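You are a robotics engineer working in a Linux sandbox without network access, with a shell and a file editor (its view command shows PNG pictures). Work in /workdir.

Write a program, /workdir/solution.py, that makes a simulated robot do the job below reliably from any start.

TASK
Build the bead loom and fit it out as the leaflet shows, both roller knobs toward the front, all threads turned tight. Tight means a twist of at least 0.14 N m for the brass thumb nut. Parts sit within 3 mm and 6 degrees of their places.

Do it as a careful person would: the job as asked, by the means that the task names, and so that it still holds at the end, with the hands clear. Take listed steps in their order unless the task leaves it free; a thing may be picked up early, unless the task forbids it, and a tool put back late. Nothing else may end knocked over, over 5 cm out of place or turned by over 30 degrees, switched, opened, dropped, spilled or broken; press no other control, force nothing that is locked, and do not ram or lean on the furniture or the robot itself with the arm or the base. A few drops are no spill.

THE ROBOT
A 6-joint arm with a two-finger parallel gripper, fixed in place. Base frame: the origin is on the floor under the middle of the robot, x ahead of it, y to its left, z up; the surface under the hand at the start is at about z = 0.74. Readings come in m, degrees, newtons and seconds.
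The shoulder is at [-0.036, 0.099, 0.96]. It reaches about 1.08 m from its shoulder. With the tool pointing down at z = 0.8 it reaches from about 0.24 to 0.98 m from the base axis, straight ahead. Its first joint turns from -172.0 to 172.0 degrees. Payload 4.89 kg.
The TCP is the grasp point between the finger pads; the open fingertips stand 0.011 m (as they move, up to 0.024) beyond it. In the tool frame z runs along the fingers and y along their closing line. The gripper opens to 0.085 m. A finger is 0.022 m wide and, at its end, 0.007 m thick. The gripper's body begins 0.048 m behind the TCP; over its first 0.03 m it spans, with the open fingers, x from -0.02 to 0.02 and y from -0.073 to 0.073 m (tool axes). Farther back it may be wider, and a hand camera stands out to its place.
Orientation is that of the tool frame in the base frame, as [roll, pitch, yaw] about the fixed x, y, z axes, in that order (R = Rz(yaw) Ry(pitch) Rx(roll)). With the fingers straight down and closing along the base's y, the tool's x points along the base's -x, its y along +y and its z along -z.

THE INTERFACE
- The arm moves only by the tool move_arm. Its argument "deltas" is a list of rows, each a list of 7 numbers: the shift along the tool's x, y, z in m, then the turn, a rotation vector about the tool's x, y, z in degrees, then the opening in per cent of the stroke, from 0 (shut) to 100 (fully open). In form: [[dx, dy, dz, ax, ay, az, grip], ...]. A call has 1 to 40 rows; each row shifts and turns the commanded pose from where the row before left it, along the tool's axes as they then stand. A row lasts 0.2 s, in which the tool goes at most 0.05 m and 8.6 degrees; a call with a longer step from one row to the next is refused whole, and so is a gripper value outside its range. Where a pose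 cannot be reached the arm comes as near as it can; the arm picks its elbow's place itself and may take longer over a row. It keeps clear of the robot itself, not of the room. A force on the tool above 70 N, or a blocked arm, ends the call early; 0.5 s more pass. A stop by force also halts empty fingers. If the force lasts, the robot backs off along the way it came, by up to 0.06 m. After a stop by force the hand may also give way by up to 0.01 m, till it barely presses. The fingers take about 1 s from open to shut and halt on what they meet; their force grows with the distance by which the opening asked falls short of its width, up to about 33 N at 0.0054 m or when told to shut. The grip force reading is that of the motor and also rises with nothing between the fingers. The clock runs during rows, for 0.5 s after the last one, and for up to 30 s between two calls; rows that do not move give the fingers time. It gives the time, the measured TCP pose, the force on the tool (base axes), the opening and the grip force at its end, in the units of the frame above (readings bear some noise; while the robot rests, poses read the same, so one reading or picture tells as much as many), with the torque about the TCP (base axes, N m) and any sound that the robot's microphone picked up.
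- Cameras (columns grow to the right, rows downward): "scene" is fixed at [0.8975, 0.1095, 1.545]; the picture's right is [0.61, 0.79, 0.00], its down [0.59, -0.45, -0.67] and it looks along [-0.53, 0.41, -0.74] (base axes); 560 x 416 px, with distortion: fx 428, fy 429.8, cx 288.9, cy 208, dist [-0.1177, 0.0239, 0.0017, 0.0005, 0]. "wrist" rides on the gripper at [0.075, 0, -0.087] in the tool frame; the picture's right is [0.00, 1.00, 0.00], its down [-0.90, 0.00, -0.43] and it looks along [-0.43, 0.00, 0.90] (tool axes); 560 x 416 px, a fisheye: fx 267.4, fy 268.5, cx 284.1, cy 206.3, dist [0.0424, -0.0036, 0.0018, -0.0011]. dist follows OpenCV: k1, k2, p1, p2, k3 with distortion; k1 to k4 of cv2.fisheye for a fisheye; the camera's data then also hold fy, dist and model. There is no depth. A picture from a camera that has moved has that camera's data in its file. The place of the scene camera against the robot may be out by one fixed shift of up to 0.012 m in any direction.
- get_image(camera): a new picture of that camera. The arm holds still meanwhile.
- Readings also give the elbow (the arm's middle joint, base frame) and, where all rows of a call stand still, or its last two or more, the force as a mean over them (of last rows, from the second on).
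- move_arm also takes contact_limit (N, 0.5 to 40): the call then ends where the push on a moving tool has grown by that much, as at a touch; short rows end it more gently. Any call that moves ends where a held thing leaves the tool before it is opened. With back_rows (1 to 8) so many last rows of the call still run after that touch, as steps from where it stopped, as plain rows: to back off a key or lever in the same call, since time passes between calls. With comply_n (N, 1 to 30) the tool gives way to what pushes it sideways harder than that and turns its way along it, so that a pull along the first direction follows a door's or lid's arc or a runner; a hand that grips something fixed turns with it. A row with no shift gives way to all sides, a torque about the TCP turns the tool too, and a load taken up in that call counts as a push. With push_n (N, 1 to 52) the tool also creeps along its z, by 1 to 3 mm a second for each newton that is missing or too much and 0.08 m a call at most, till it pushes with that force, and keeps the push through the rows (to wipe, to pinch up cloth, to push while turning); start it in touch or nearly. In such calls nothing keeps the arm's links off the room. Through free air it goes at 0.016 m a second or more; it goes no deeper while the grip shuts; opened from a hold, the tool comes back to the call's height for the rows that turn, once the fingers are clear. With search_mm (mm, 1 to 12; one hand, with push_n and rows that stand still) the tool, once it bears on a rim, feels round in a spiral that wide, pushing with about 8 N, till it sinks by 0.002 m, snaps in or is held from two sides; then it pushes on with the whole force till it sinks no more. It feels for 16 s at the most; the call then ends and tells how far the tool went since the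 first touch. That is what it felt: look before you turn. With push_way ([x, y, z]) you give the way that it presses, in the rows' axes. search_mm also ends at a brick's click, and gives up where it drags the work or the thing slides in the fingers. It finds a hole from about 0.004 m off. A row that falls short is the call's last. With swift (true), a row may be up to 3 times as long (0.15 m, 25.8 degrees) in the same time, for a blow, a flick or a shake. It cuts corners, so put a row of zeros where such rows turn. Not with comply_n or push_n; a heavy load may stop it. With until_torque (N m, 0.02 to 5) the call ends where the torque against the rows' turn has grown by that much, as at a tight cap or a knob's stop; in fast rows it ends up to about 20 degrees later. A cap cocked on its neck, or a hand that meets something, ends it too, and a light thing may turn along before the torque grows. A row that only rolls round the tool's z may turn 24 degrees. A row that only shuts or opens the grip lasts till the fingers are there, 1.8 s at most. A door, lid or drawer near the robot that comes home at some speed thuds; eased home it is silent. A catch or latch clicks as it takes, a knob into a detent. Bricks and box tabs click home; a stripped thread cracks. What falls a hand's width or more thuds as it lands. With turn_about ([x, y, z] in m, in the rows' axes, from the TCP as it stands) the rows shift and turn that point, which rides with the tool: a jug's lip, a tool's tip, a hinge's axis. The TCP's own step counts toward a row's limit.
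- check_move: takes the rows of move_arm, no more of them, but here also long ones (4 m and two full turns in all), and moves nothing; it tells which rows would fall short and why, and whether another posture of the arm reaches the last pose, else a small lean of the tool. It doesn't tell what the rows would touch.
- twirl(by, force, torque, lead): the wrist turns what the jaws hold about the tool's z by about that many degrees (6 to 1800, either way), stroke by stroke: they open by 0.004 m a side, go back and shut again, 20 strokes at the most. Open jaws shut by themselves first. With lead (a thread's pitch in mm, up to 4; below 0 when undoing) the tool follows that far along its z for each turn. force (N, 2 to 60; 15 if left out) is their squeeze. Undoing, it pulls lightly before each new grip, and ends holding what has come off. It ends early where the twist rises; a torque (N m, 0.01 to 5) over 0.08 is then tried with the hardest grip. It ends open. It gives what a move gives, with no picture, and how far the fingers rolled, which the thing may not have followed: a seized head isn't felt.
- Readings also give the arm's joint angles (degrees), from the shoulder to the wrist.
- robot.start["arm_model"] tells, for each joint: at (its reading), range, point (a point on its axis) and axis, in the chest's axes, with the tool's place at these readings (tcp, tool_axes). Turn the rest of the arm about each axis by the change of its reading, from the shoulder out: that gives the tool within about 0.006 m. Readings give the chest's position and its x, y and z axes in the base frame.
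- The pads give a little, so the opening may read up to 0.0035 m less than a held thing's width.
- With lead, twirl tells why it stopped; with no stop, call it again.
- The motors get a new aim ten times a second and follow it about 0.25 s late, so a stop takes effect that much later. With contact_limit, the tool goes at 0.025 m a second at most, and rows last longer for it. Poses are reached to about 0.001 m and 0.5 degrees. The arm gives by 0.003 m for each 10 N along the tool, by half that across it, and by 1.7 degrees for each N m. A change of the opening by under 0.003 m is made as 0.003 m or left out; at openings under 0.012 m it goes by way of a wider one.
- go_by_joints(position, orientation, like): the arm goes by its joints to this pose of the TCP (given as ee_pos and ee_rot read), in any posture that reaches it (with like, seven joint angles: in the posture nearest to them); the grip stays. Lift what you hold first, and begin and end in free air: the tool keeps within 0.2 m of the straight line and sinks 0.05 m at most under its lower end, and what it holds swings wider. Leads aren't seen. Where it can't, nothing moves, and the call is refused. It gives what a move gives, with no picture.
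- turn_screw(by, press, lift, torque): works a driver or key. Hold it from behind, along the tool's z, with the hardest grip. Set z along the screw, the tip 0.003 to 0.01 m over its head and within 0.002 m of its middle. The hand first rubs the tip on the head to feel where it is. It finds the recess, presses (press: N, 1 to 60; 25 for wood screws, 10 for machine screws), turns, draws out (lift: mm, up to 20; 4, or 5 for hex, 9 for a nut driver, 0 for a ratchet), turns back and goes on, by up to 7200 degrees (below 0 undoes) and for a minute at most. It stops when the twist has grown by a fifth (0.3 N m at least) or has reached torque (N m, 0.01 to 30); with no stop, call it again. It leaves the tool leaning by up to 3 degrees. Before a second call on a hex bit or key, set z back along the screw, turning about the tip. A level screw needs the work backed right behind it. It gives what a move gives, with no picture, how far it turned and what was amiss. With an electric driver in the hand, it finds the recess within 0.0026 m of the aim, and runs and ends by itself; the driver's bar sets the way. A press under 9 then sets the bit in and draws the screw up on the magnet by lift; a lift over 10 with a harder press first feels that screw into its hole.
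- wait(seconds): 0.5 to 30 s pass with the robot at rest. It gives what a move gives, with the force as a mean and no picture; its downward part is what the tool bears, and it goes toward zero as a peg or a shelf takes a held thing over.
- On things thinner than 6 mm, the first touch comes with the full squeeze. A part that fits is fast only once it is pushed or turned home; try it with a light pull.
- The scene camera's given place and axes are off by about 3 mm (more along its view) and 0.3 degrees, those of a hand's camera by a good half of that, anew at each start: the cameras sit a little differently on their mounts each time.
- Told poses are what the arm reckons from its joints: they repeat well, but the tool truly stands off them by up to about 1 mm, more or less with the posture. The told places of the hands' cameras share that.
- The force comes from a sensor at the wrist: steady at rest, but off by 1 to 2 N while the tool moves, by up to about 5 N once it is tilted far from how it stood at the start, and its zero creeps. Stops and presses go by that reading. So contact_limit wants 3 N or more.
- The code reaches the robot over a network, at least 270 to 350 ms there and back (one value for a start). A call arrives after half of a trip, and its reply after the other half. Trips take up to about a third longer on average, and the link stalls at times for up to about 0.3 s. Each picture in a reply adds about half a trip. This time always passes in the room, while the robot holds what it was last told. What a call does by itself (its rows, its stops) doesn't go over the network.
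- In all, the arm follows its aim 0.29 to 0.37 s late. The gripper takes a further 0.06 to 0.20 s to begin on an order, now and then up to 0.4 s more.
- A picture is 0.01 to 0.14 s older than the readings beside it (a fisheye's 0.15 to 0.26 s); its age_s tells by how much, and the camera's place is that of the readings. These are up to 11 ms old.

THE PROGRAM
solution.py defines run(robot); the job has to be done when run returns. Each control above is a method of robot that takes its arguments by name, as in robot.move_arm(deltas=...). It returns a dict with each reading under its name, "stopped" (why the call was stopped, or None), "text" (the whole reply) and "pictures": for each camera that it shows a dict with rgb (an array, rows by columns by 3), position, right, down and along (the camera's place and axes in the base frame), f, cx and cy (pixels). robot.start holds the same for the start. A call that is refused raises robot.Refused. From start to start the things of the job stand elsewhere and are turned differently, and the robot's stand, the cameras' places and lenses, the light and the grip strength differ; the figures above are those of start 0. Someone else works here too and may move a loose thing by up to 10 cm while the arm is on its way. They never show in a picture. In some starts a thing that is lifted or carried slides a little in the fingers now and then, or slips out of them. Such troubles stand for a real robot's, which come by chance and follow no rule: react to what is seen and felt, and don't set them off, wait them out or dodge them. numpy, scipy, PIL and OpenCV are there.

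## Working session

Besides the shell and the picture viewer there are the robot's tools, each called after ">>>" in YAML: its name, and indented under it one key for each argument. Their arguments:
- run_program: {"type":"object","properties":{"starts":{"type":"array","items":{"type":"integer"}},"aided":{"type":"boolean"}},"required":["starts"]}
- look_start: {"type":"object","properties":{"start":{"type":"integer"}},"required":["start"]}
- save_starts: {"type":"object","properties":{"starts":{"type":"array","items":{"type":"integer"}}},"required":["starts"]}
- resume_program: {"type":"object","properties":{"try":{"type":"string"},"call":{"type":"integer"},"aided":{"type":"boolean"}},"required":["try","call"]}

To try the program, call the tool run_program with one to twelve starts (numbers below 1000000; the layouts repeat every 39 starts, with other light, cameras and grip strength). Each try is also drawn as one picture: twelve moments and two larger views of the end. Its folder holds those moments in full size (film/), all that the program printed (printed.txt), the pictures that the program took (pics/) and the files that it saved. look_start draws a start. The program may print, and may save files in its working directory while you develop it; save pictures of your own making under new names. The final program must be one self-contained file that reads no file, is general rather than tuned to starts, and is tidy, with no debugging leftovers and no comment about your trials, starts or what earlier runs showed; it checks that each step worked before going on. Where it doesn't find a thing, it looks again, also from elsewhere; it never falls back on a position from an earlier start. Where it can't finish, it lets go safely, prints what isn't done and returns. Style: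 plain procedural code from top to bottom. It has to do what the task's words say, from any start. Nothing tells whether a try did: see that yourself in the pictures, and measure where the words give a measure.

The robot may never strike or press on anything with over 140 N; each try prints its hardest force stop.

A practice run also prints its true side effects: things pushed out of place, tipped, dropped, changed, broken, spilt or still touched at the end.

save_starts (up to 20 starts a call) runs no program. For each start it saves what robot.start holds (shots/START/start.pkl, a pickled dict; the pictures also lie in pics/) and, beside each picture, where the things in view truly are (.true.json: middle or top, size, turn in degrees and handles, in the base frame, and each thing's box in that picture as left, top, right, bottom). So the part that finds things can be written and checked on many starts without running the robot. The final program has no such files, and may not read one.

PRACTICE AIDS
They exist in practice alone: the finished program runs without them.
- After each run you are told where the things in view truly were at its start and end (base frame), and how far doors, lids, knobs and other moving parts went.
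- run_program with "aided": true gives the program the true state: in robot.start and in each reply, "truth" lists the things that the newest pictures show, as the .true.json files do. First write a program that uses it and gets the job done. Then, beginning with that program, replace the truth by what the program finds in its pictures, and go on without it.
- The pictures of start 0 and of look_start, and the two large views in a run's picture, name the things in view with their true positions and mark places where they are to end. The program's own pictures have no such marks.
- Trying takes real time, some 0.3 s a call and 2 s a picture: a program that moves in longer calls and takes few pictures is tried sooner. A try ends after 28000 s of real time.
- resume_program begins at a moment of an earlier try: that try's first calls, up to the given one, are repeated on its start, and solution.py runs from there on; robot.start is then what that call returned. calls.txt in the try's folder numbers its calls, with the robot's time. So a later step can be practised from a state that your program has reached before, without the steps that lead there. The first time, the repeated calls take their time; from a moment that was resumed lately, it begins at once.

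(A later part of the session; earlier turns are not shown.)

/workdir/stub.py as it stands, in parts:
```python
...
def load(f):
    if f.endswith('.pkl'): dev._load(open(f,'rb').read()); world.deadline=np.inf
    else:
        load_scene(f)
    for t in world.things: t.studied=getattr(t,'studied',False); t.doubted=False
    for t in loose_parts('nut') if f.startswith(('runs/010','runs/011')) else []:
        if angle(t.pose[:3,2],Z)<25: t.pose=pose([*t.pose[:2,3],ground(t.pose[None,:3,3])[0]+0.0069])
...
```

```bash
cd /workdir && python3 - <<'E'
import cv2,numpy as np,json
ims=[]
for n in (405,410,416,419,421,425,427,430,436,442,444,447):
    im=cv2.imread(f'runs/028_start233/pics/{n:03d}_wrist.png'); c=json.load(open(f'runs/028_start233/pics/{n:03d}_wrist.json'))
    cv2.putText(im,str(n)+' '+str(np.round(c['position'],3)),(5,25),0,0.7,(0,0,255),2); ims.append(im)
cv2.imwrite('v/b.png',np.vstack([np.hstack(ims[i:i+3]) for i in range(0,12,3)]))
E
sed -n '1230,1495p' solution.py
```

```text
    return spots[cKDTree(world.tall[:, :2]).query(spots[:, :2])[0] > 0.012]


# ---------------------------------------------------------------- planning grasps

def pinch(closing, width, across, at=(0, 0, 0)):
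    """Two opposite faces of a part: a frame between them with y across, their distance and half sizes."""
    return pose(np.array(at) * MM) @ swing(Y, closing), width * MM, np.array(across) * MM / 2


def round_pinches(width, length, middle=0):
    return [(shift(z=middle * MM) @ turn(Z, a), width * MM, np.array([4, length]) * MM / 2) for a in range(0, 180, 15)]


PINCHES = {
    "cheek": [pinch(Y, 18, (57, 63)), pinch(X, 57, (18, 63)), pinch(Z, 63, (57, 18))],
    "bridge": [pinch(X, 20, (64, 12), (-16.5, 0, 0)), pinch(Z, 12, (20, 64), (-16.5, 0, 0))]
              + [pinch(Y, 17.5, (32, 12), (10, y, 0)) for y in (-42.25, 42.25)]
              + [pinch(X, 53, (17.5, 12), (0, y, 0)) for y in (-42.25, 42.25)],
    "comb": [pinch(X, 6, (48, 22)), pinch(Y, 48, (6, 22)), pinch(Z, 22, (6, 48))],
    "roller": round_pinches(24, 54, -5),
    "tin": round_pinches(45.5, 26),
    "needle case": round_pinches(14.5, 60),
    "red spool": round_pinches(26, 36),
    "blue spool": round_pinches(26, 36),
    "nut": round_pinches(22, 10, 2),
}
PAD = np.array([(x, 0, -z) for x in np.arange(-10.5, 11) for z in np.arange(0.5, 26)]) * MM
PAD_WORTH = np.minimum(np.minimum(0.011 - np.abs(PAD[:, 0]), -PAD[:, 2]) / 0.003, 1)
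OFFSETS = np.array([0, -4, 4, -8, 8, -12, 12, -18, 18]) * MM
TIP_SPARE, RELEASE, APPROACH, HOVER, MOST_LEAN = 0.0015, 0.004, 0.04, 0.008, 68


def grasps(thing, goal, place):
    """Ways to grip a thing where it lies and hold it at a goal; in a seat (`place`) the tool stands straight.

    Each is (merit, the tool's pose in the thing's axes, the width gripped); the best come first.
    """
    found, depths, straight = [], np.arange(0.003, 0.0245, 0.0005), place is not None
    floor = carry(goal, SHAPES[thing.name].points)[:, 2].min() + (place.sunk if straight else 0)
    for (frame, width, half), pitch, side in itertools.product(PINCHES[thing.name], range(0, 360, 15), (0, 180)):
        A = frame @ turn(Y, pitch) @ turn(Z, side)
        here, there = thing.pose @ A, goal @ A
        leans = np.array([angle(here[:3, 2], -Z), angle(there[:3, 2], -Z)])
        if leans.max() > MOST_LEAN or abs(here[2, 1]) > 0.45 or abs(there[2, 1]) > 0.3:
            continue
        if straight and (leans[1] > 2 or width > 0.046):
            continue
        to_face = inverse(frame) @ A
        entry = np.abs(to_face[[0, 2], 2]) @ half
        tip = np.array([(x, y * (width / 2 + d), 0) for x in (-0.011, 0.011) for y in (-1, 1) for d in (0, 0.012)])
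        for offset in OFFSETS[np.abs(OFFSETS) < (half[0] / 3 if straight else 1)]:
            tips = np.c_[0 * depths + offset, 0 * depths, depths - entry]
            corners = carry(here, tips[:, None] + tip)
            spare = np.minimum(corners[..., 2] - ground(corners), carry(there, tips[:, None] + tip)[..., 2] - floor)
            for end in tips[np.cumprod(spare.min(1) > (TIP_SPARE if straight else TIP_SPARE / 2)) > 0][::-4][:5]:
                pad = carry(to_face, PAD + end)
                touch = PAD_WORTH * np.all(np.abs(pad[:, [0, 2]]) < half, 1)
                if touch.sum() > 6:
                    lever = np.linalg.norm(carry(frame, touch @ pad / touch.sum())[:2])
                    merit = np.log(min(touch.sum(), 300)) - lever / 0.025 - width / 0.1 - np.sum((leans / 60) ** 2) \
                        - 3 * abs(here[2, 1]) - 3 * abs(there[2, 1]) - abs(offset) / 0.1
                    found.append((merit, A @ pose(end - fingertip(width) * Z), width))
    return sorted(found, key=lambda f: -f[0])


def backed_off(T, length):
    """A tool pose drawn back as nearly upward as the fingers can slide along what they straddle."""
    return pose(length * unit(Z - T[2, 1] * T[:3, 1])) @ T


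def room_to_work(T, width, slack, rise, points):
    """The hand's room at a pose, open and shut, if the arm can reach it from above; else none."""
    joints = posture(T) if hand_room(T, width, points[:0]) > TIP_SPARE / 3 else None
    above = None if joints is None else posture(backed_off(T, rise))
    if above is None or abs(joints[5] - above[5]) > 1:
        return -1
    stages = [(T, width)] + [(backed_off(T, length), width + 2 * slack) for length in (0, 0.02)]
    beside = min(room(P, hand_blocks(gap), points, False) for P, gap in stages)
    return min(beside, room(T, WRIST_BLOCKS, points) - 0.005)


def slides_off(name, P, grasp, width, slack):
    """Whether the hand fits round a part at the pose P, and can be drawn off it without touching it."""
    body = carry(P, SHAPES[name].points)
    stages = [(0, width + 0.004)] + [(length, width + 2 * slack) for length in (0.015, 0.03, 0.045, 0.06, 0.08)]
    return all(room(backed_off(P @ grasp, length), hand_blocks(gap), body, False) > MM for length, gap in stages)


def plan_transfer(thing, goals, place=None, sequel=None):
    """The best way to take a thing to one of these goals, which differ only in place and heading.

    place: the seat that the goals are in, if any.
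    sequel: a test that the thing must pass once it is at the goal.
    """
    points, rise = obstacles(thing), max(APPROACH, place.ledges[0] + HOVER if place else 0)
    best, failures, verdicts = None, 0, {}
    for merit, grasp, width in grasps(thing, goals[0], place) if goals else []:
        if best and merit < best.merit + 0.05 or failures > 25 or time.process_time() > world.deadline:
            break
        T = thing.pose @ grasp
        merit -= 1.5 * sum(distance(T, P) < 0.01 and abs(T[:3, 1] @ P[:3, 1]) > 0.95 for P in world.failed_grips)
        options = [(merit - cost - max(0, 0.005 - space) / 0.004, slack) for slack, cost in ((0.007, 0), (0.004, 0.25))
                   for space in [room_to_work(T, width, slack, APPROACH, points)] if space > 0.0015]
        merit, slack = max(options, default=(0, 0))
        if not slack or not all(slides_off(thing.name, P, grasp, width, slack) for P in (thing.pose, goals[0])):
            continue
        failures += 1
        for rank, goal in enumerate(goals):
            if best and merit - 0.002 * rank < best.merit + 0.05 or time.process_time() > world.deadline:
                break
            space = room_to_work(goal @ grasp, width, RELEASE, rise, points) if verdicts.get(rank, True) else 0
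            total = merit - 0.002 * rank - max(0, 0.005 - space) / 0.004
            if space > 0.0015 and (not best or total > best.merit):
                if rank not in verdicts:
                    verdicts[rank] = not sequel or supposing(thing, goal, sequel)
                if verdicts[rank]:
                    best = Record(merit=total, grasp=grasp, width=width, slack=slack, goal=goal)
    return best


def supposing(thing, T, test):
    """The outcome of a test on a thing, supposing that it lay at this pose."""
    actual, thing.pose = thing.pose, T
    outcome = bool(test(thing))
    thing.pose = actual
    return outcome


def resting_places(thing, up):
    """Poses, with this axis up, on free and level places of the table or a tray; the handiest first."""
    T = swing(up, Z)
    body = carry(T, SHAPES[thing.name].edges)
    spots = work_area(0.12, 0.012)
    spots = spots[[cv2.pointPolygonTest(world.table, tuple(s[:2]), True) > 0.015 for s in spots]]
    spots = spots[cdist(spots[:, :2], world.failed_spots).min(1, initial=1) > 0.08]
    spots[:, 2] = ground(spots)
    points = obstacles(thing)
    tree = cKDTree(points[points[:, 2] > TABLE + 0.0095, :2])
    reach = np.linalg.norm(spots[:, :2] - arm.pivots[0][:2], axis=1)
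    merit = np.minimum(tree.query(spots[:, :2])[0], 0.08) - 0.3 * np.maximum(np.abs(reach - 0.56) - 0.12, 0) \
        - 0.02 * np.linalg.norm(spots - thing.pose[:3, 3], axis=1)
    chosen, goals = [], []
    for spot in spots[np.argsort(-merit)]:
        if len(chosen) < 8 and spot[2] < TABLE + 0.012 and all(np.linalg.norm(spot - s) > 0.035 for s in chosen):
            count = len(goals)
            for heading in range(0, 360, 20):
                P = pose(spot - body[:, 2].min() * Z) @ turn(Z, heading)
                rim = carry(P, body[::3] + 0.007 * unit(body[::3] * [1, 1, 0]))
                if np.all(np.abs(ground(rim) - spot[2]) < MM) and tree.query(rim[:, :2])[0].min() > 0.006:
                    goals.append(P @ T)
            chosen += [spot] * (len(goals) > count)
    return goals


def plan_set_down(thing, ups, sequel=None):
    """The best way to put a thing on a free place with one of these axes up, the first if it can be."""
    for up in ups:
        plan = plan_transfer(thing, resting_places(thing, up), sequel=sequel)
        if plan:
            return plan
    return None


# ---------------------------------------------------------------- the leaflet's steps

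POCKET, RECESS, HOLE, SLOT, PEG, ROD, ROD_SHOULDER = 5, 6, 13, 7, 24, 82, 51
THREAD, THREAD_TURN, TIGHT, JUST_TIGHT = 0.0063, 2160, 0.2, 0.16
CHEEK_TOP = 63 - POCKET
BRIDGE_TOP = CHEEK_TOP + 12
OUTWARD = {1: np.eye(4), -1: turn(Z, 180)}
KNOB_FRONT = pose(axes=np.transpose([Z, X, Y]))
AXLE_REST, CHEEK_BORE = np.array([13, 0, 19.3]) * MM, -16 * MM * X


def seat(name, at, ledges, sunk=0, axes=np.eye(4), hosts=()):
    """A part's place in the bed's axes (mm).

    ledges: how far above its place the part may catch on the loom, the highest first.
    sunk: how much of its foot the fingers have to leave free.
    """
    return Record(name=name, local=pose(np.array(at) * MM) @ axes, ledges=np.array(ledges) * MM, sunk=sunk * MM,
                  hosts=hosts, part=None, done=False)


FITTINGS = [seat("tin", (0, -25, 13 - RECESS), [RECESS], RECESS),
            seat("needle case", (46, 44, 30 - HOLE), [HOLE], HOLE),
            seat("blue spool", (0, 44, 18), [PEG]),
            seat("red spool", (-46, 44, 18), [PEG])]
CHEEKS = {(x, y): seat("cheek", (108 * x, 42 * y, CHEEK_TOP - 31.5), np.add([ROD, ROD_SHOULDER, 0], POCKET), POCKET,
                       OUTWARD[x]) for x, y in CORNERS}
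ROLLERS = [seat("roller", (121 * x, 0, CHEEK_TOP - 12), [24, 15], 0, KNOB_FRONT, [CHEEKS[x, -1], CHEEKS[x, 1]])
           for x in OUTWARD]
BRIDGES = {x: seat("bridge", (108.5 * x, 0, CHEEK_TOP + 6), [ROD - CHEEK_TOP], 0, OUTWARD[x]) for x in OUTWARD}
NUTS = [seat("nut", (92 * x, 42 * y, BRIDGE_TOP + 7), [ROD - BRIDGE_TOP], 2.5) for x, y in CORNERS]
COMBS = [seat("comb", (92 * x, 0, BRIDGE_TOP + 11 - SLOT), [SLOT], SLOT + 1, OUTWARD[x], [BRIDGES[x]]) for x in OUTWARD]
SEATS = [*FITTINGS, *CHEEKS.values(), *ROLLERS, *BRIDGES.values(), *NUTS, *COMBS]


def seat_pose(place):
    """Where a part is to sit, going by the bed or by the parts that take it."""
    T = world.bed.pose @ place.local
    if place.name == "roller":
        front, back = (carry(host.part.pose, AXLE_REST) for host in place.hosts)
        return pose([*(front + back)[:2] / 2, T[2, 3]], swing(T[:3, 2], (back - front) * [1, 1, 0])[:3, :3] @ T[:3, :3])
    if place.name == "comb":
        return place.hosts[0].part.pose @ inverse(place.hosts[0].local) @ place.local
    return T


def sits(place, T, tolerance):
    """Whether a part at this pose is in its seat; a nut may stand anywhere on its thread."""
    error = inverse(world.bed.pose @ place.local) @ T
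    if place.name == "nut" and not place.done:
        error[2, 3] -= np.clip(error[2, 3], 0, THREAD)
    heading = {"cheek": error[:3, 0], "bridge": error[:3, 0], "comb": np.abs(error[:3, 0])}.get(place.name, X)
    return np.linalg.norm(error[:3, 3]) < tolerance and max(angle(error[:3, 2], Z), angle(heading, X)) < 5.5


def upright_axis(name):
    return X if name == "roller" else Z


def tilt(thing):
    return angle(thing.pose[:3, :3] @ upright_axis(thing.name), Z)


def plan_seating(thing, place):
    """The best way to take a thing straight to its seat, if it stands upright."""
    if tilt(thing) > (25 if thing.name == "bridge" else 5):
        return None
    step = {"cheek": 360, "bridge": 360, "roller": 360, "comb": 180}.get(thing.name, 30)
    goals = [seat_pose(place) @ turn(Z, heading) for heading in range(0, 360, step)]
    return plan_transfer(thing, goals, place)


def plan_righting(thing, place):
    """The best way to set a thing down upright, so that it can be seated from there."""
    if tilt(thing) > 2 * MOST_LEAN:
        return None
    return plan_set_down(thing, [upright_axis(thing.name)], lambda t: plan_seating(t, place))


def lying_axes(thing):
    """The axes that could point up if a thing were put down about as it lies; the nearest first."""
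    axes = [X, -X, Y, -Y, Z, -Z]
    if thing.name == "roller":
        axes = [X]
    elif SHAPES[thing.name].solids[0].round:
        flanks = range(0, 360, 30 if abs(thing.pose[2, 2]) > 0.7 else 360)
        axes = [turn(Z, a)[:3, 0] for a in flanks] + [Z, -Z]
    handy = (Z - 0.05 * outward(thing.pose)) @ thing.pose[:3, :3]
    return sorted(axes, key=lambda axis: -handy @ axis)[:-1] or axes


def plan_turning(thing, place):
    """The best way to put a thing down so that it can be set upright from there."""
    return plan_set_down(thing, lying_axes(thing), lambda t: plan_righting(t, place))


def plan_fetching(thing, place):
    """The best way to bring a thing, as it lies, to where it can be turned over."""
    return plan_set_down(thing, lying_axes(thing)[:1], lambda t: plan_turning(t, place))


# ---------------------------------------------------------------- keeping track of the parts
```

View /workdir/v/b.png

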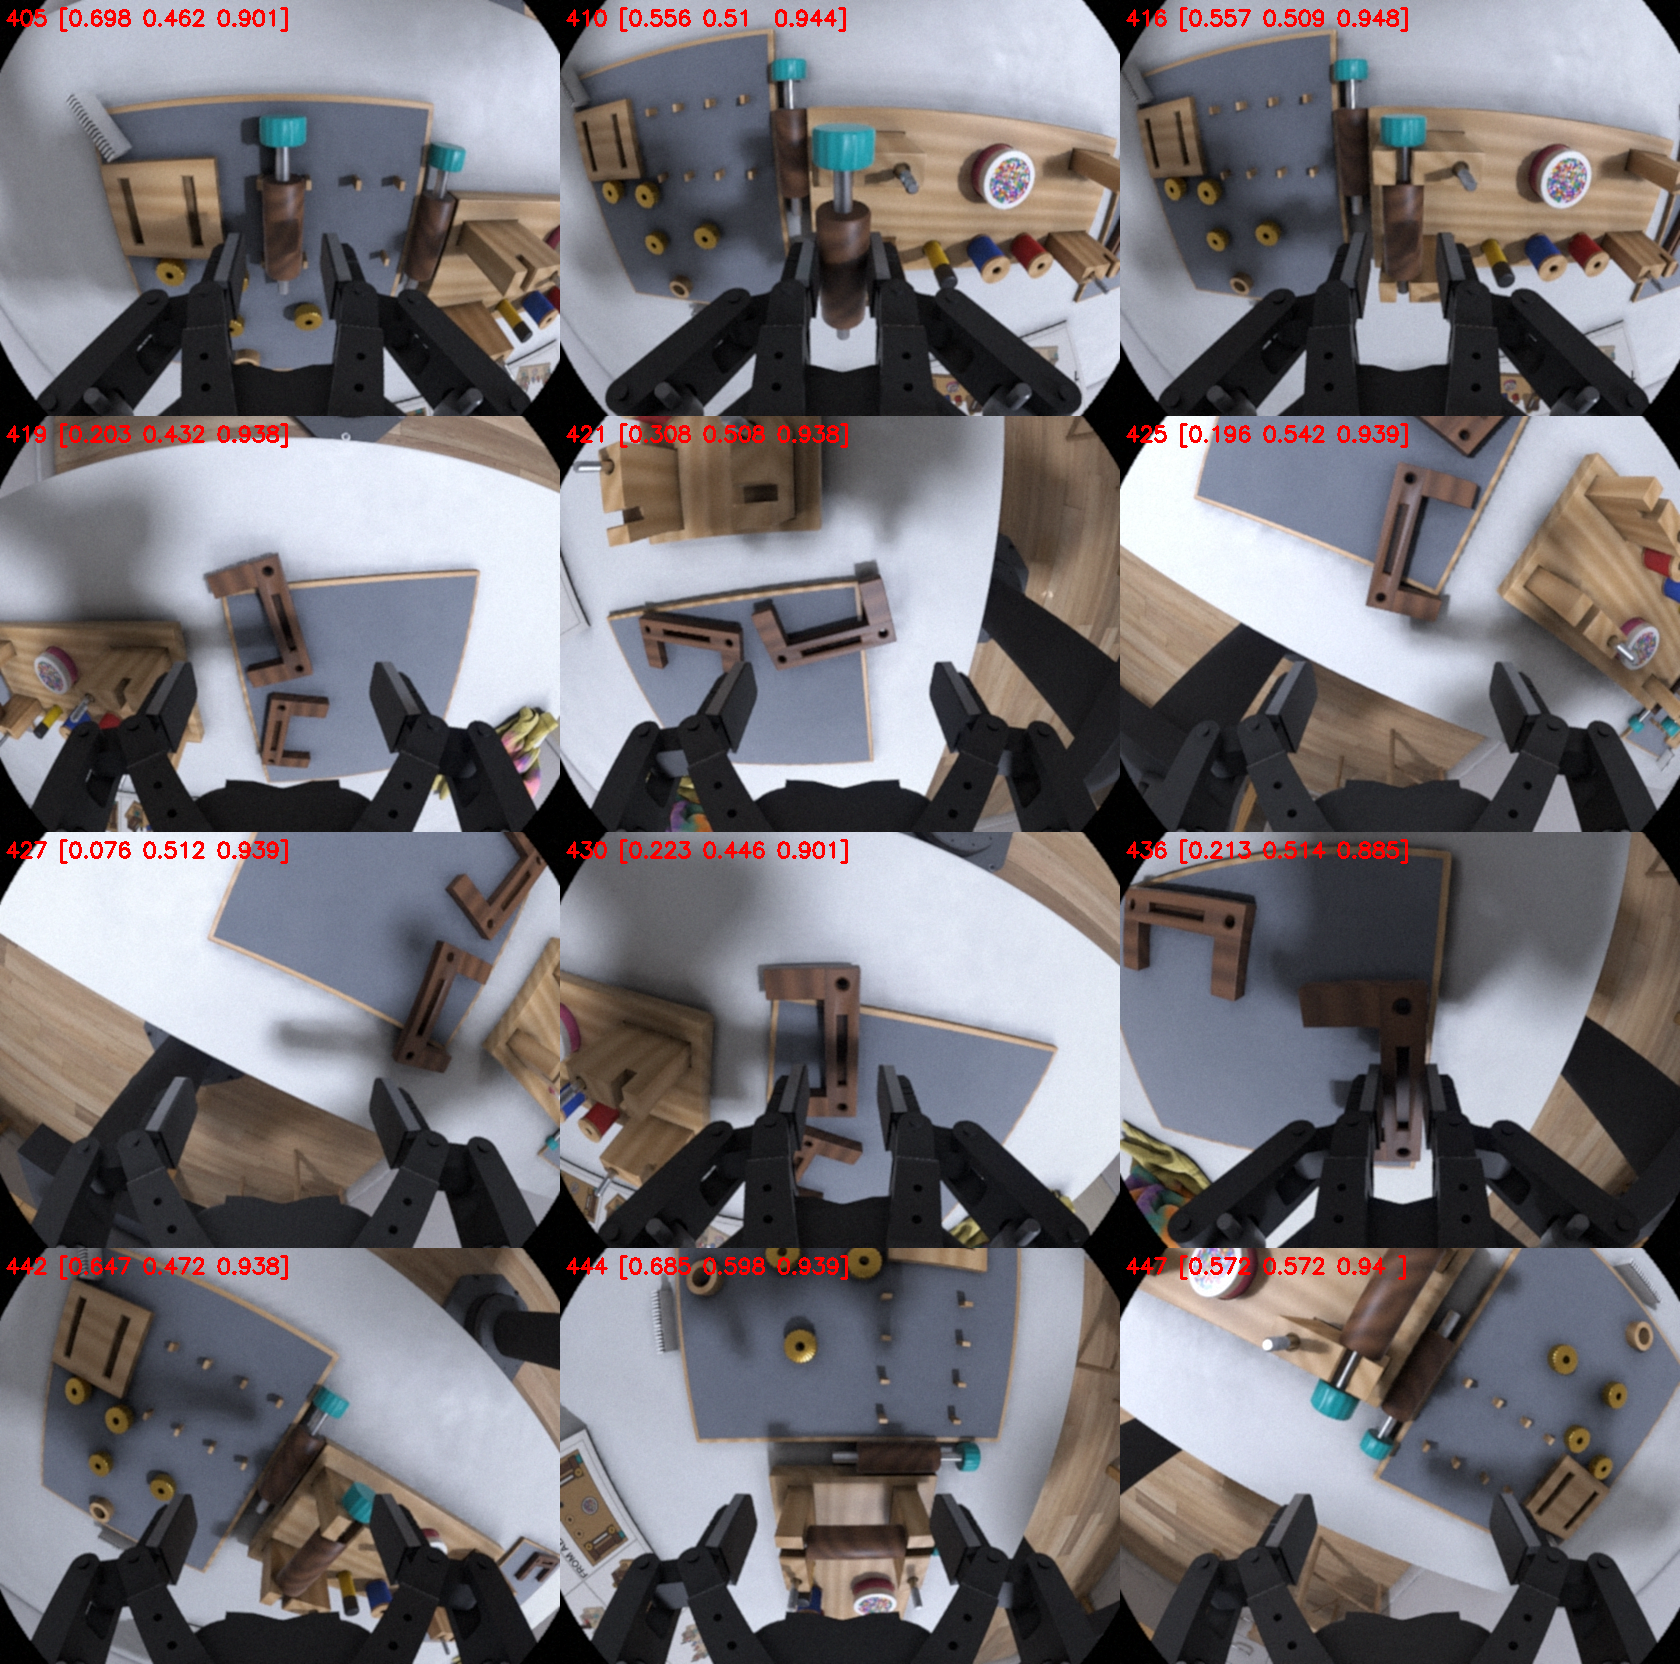

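```bash
cd /workdir && python3 - <<'E'
import cv2,numpy as np,json
ims=[]
for n in (355,361,364,377,379,381):
    im=cv2.imread(f'runs/028_start233/pics/{n:03d}_wrist.png'); c=json.load(open(f'runs/028_start233/pics/{n:03d}_wrist.json'))
    cv2.putText(im,str(n)+' '+str(np.round(c['position'],3)),(5,25),0,0.7,(0,0,255),2); ims.append(im)
cv2.imwrite('v/b.png',np.vstack([np.hstack(ims[i:i+3]) for i in range(0,6,3)]))
E
sed -n '305,332p' runs/028_start233/calls.txt | tr '\n' ';'; echo
for d in runs/026_start* runs/028_start*; do echo $d twirls $(grep -c twirl $d/calls.txt) lost $(grep -c "left the tool" $d/printed.txt) $(cmp -s $d/solution.py solution.py && echo same-file) $(tail -1 $d/printed.txt); done; grep -n "open(\|import " solution.py
```

```text
305 819.0 s move_arm;306 819.4 s get_image;307 822.8 s move_arm;308 824.5 s move_arm;309 826.5 s move_arm;310 830.7 s move_arm;311 831.1 s get_image;312 832.8 s move_arm;313 841.8 s move_arm;314 844.1 s move_arm;315 845.7 s move_arm;316 848.1 s move_arm;317 848.6 s get_image;318 852.8 s move_arm;319 854.8 s move_arm;320 855.2 s get_image;321 858.9 s move_arm;322 860.6 s move_arm;323 862.6 s move_arm;324 864.7 s move_arm;325 865.9 s move_arm;326 867.1 s move_arm;327 868.4 s move_arm;328 870.1 s move_arm;329 872.1 s move_arm;330 874.1 s move_arm;331 876.5 s move_arm;332 876.9 s get_image;
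runs/026_start215 twirls 4 lost 0 same-file The loom is built.
runs/026_start216 twirls 5 lost 1 same-file The loom is built.
runs/026_start217 twirls 7 lost 0 same-file The loom is built.
runs/026_start220 twirls 16 lost 0 same-file The loom is built.
runs/026_start221 twirls 4 lost 3 same-file The loom is built.
runs/026_start223 twirls 18 lost 0 same-file The loom is built.
runs/026_start225 twirls 4 lost 0 same-file The loom is built.
runs/028_start229 twirls 13 lost 1 same-file The loom is built.
runs/028_start231 twirls 4 lost 0 same-file The loom is built.
runs/028_start233 twirls 0 lost 2 same-file Not done: roller, bridge, bridge, nut, nut, nut, nut, comb, comb
8:import itertools
9:import time
11:import cv2
12:import numpy as np
13:from scipy.spatial import cKDTree
14:from scipy.spatial.distance import cdist
15:from scipy.spatial.transform import Rotation
```

View /workdir/v/b.png

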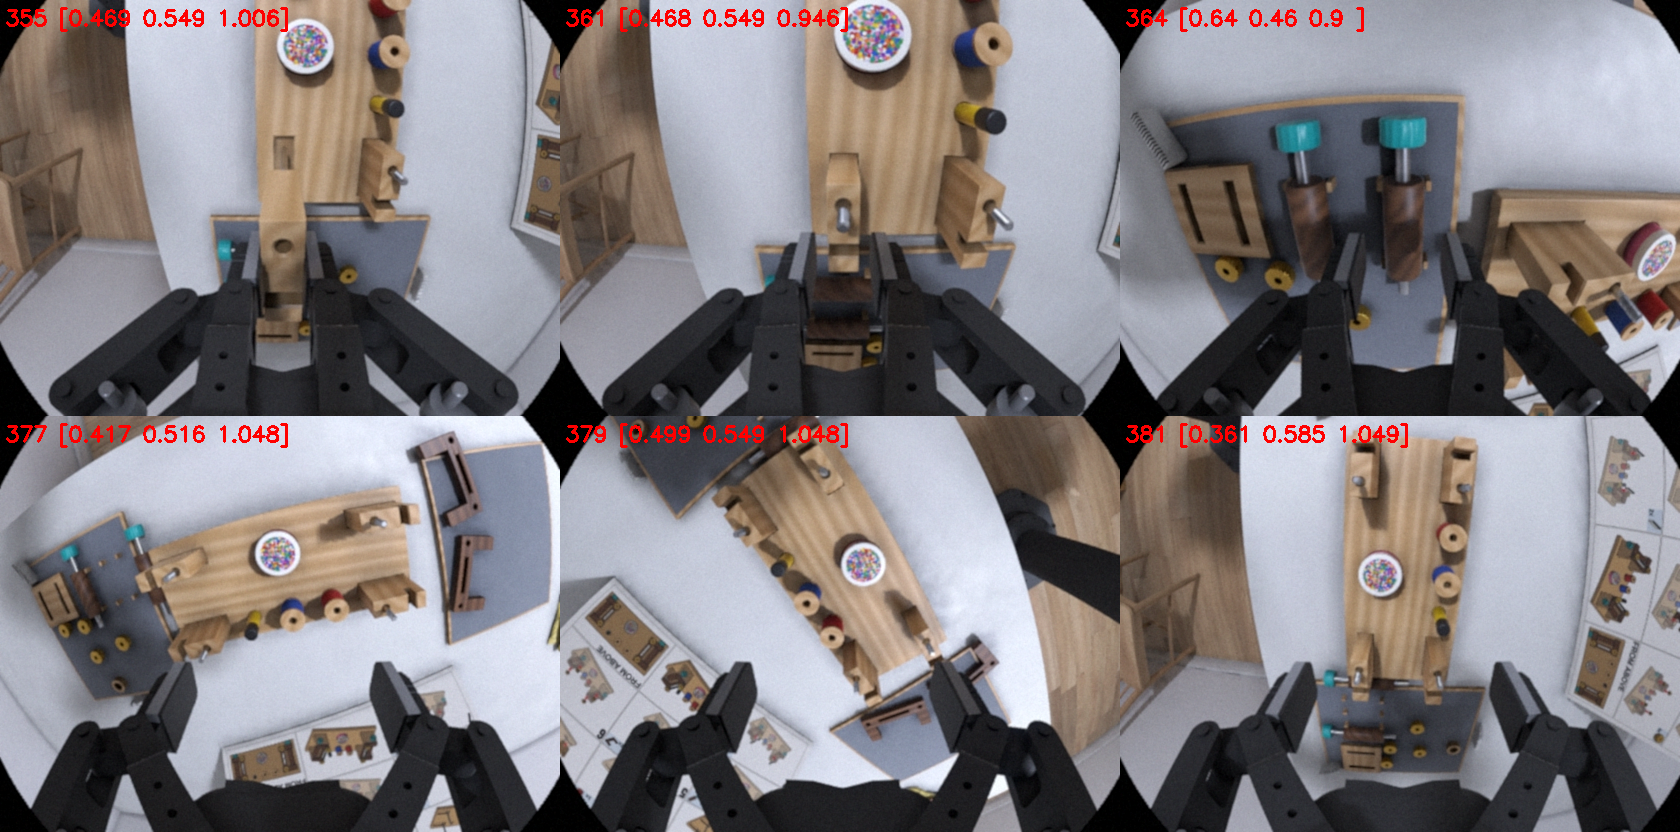

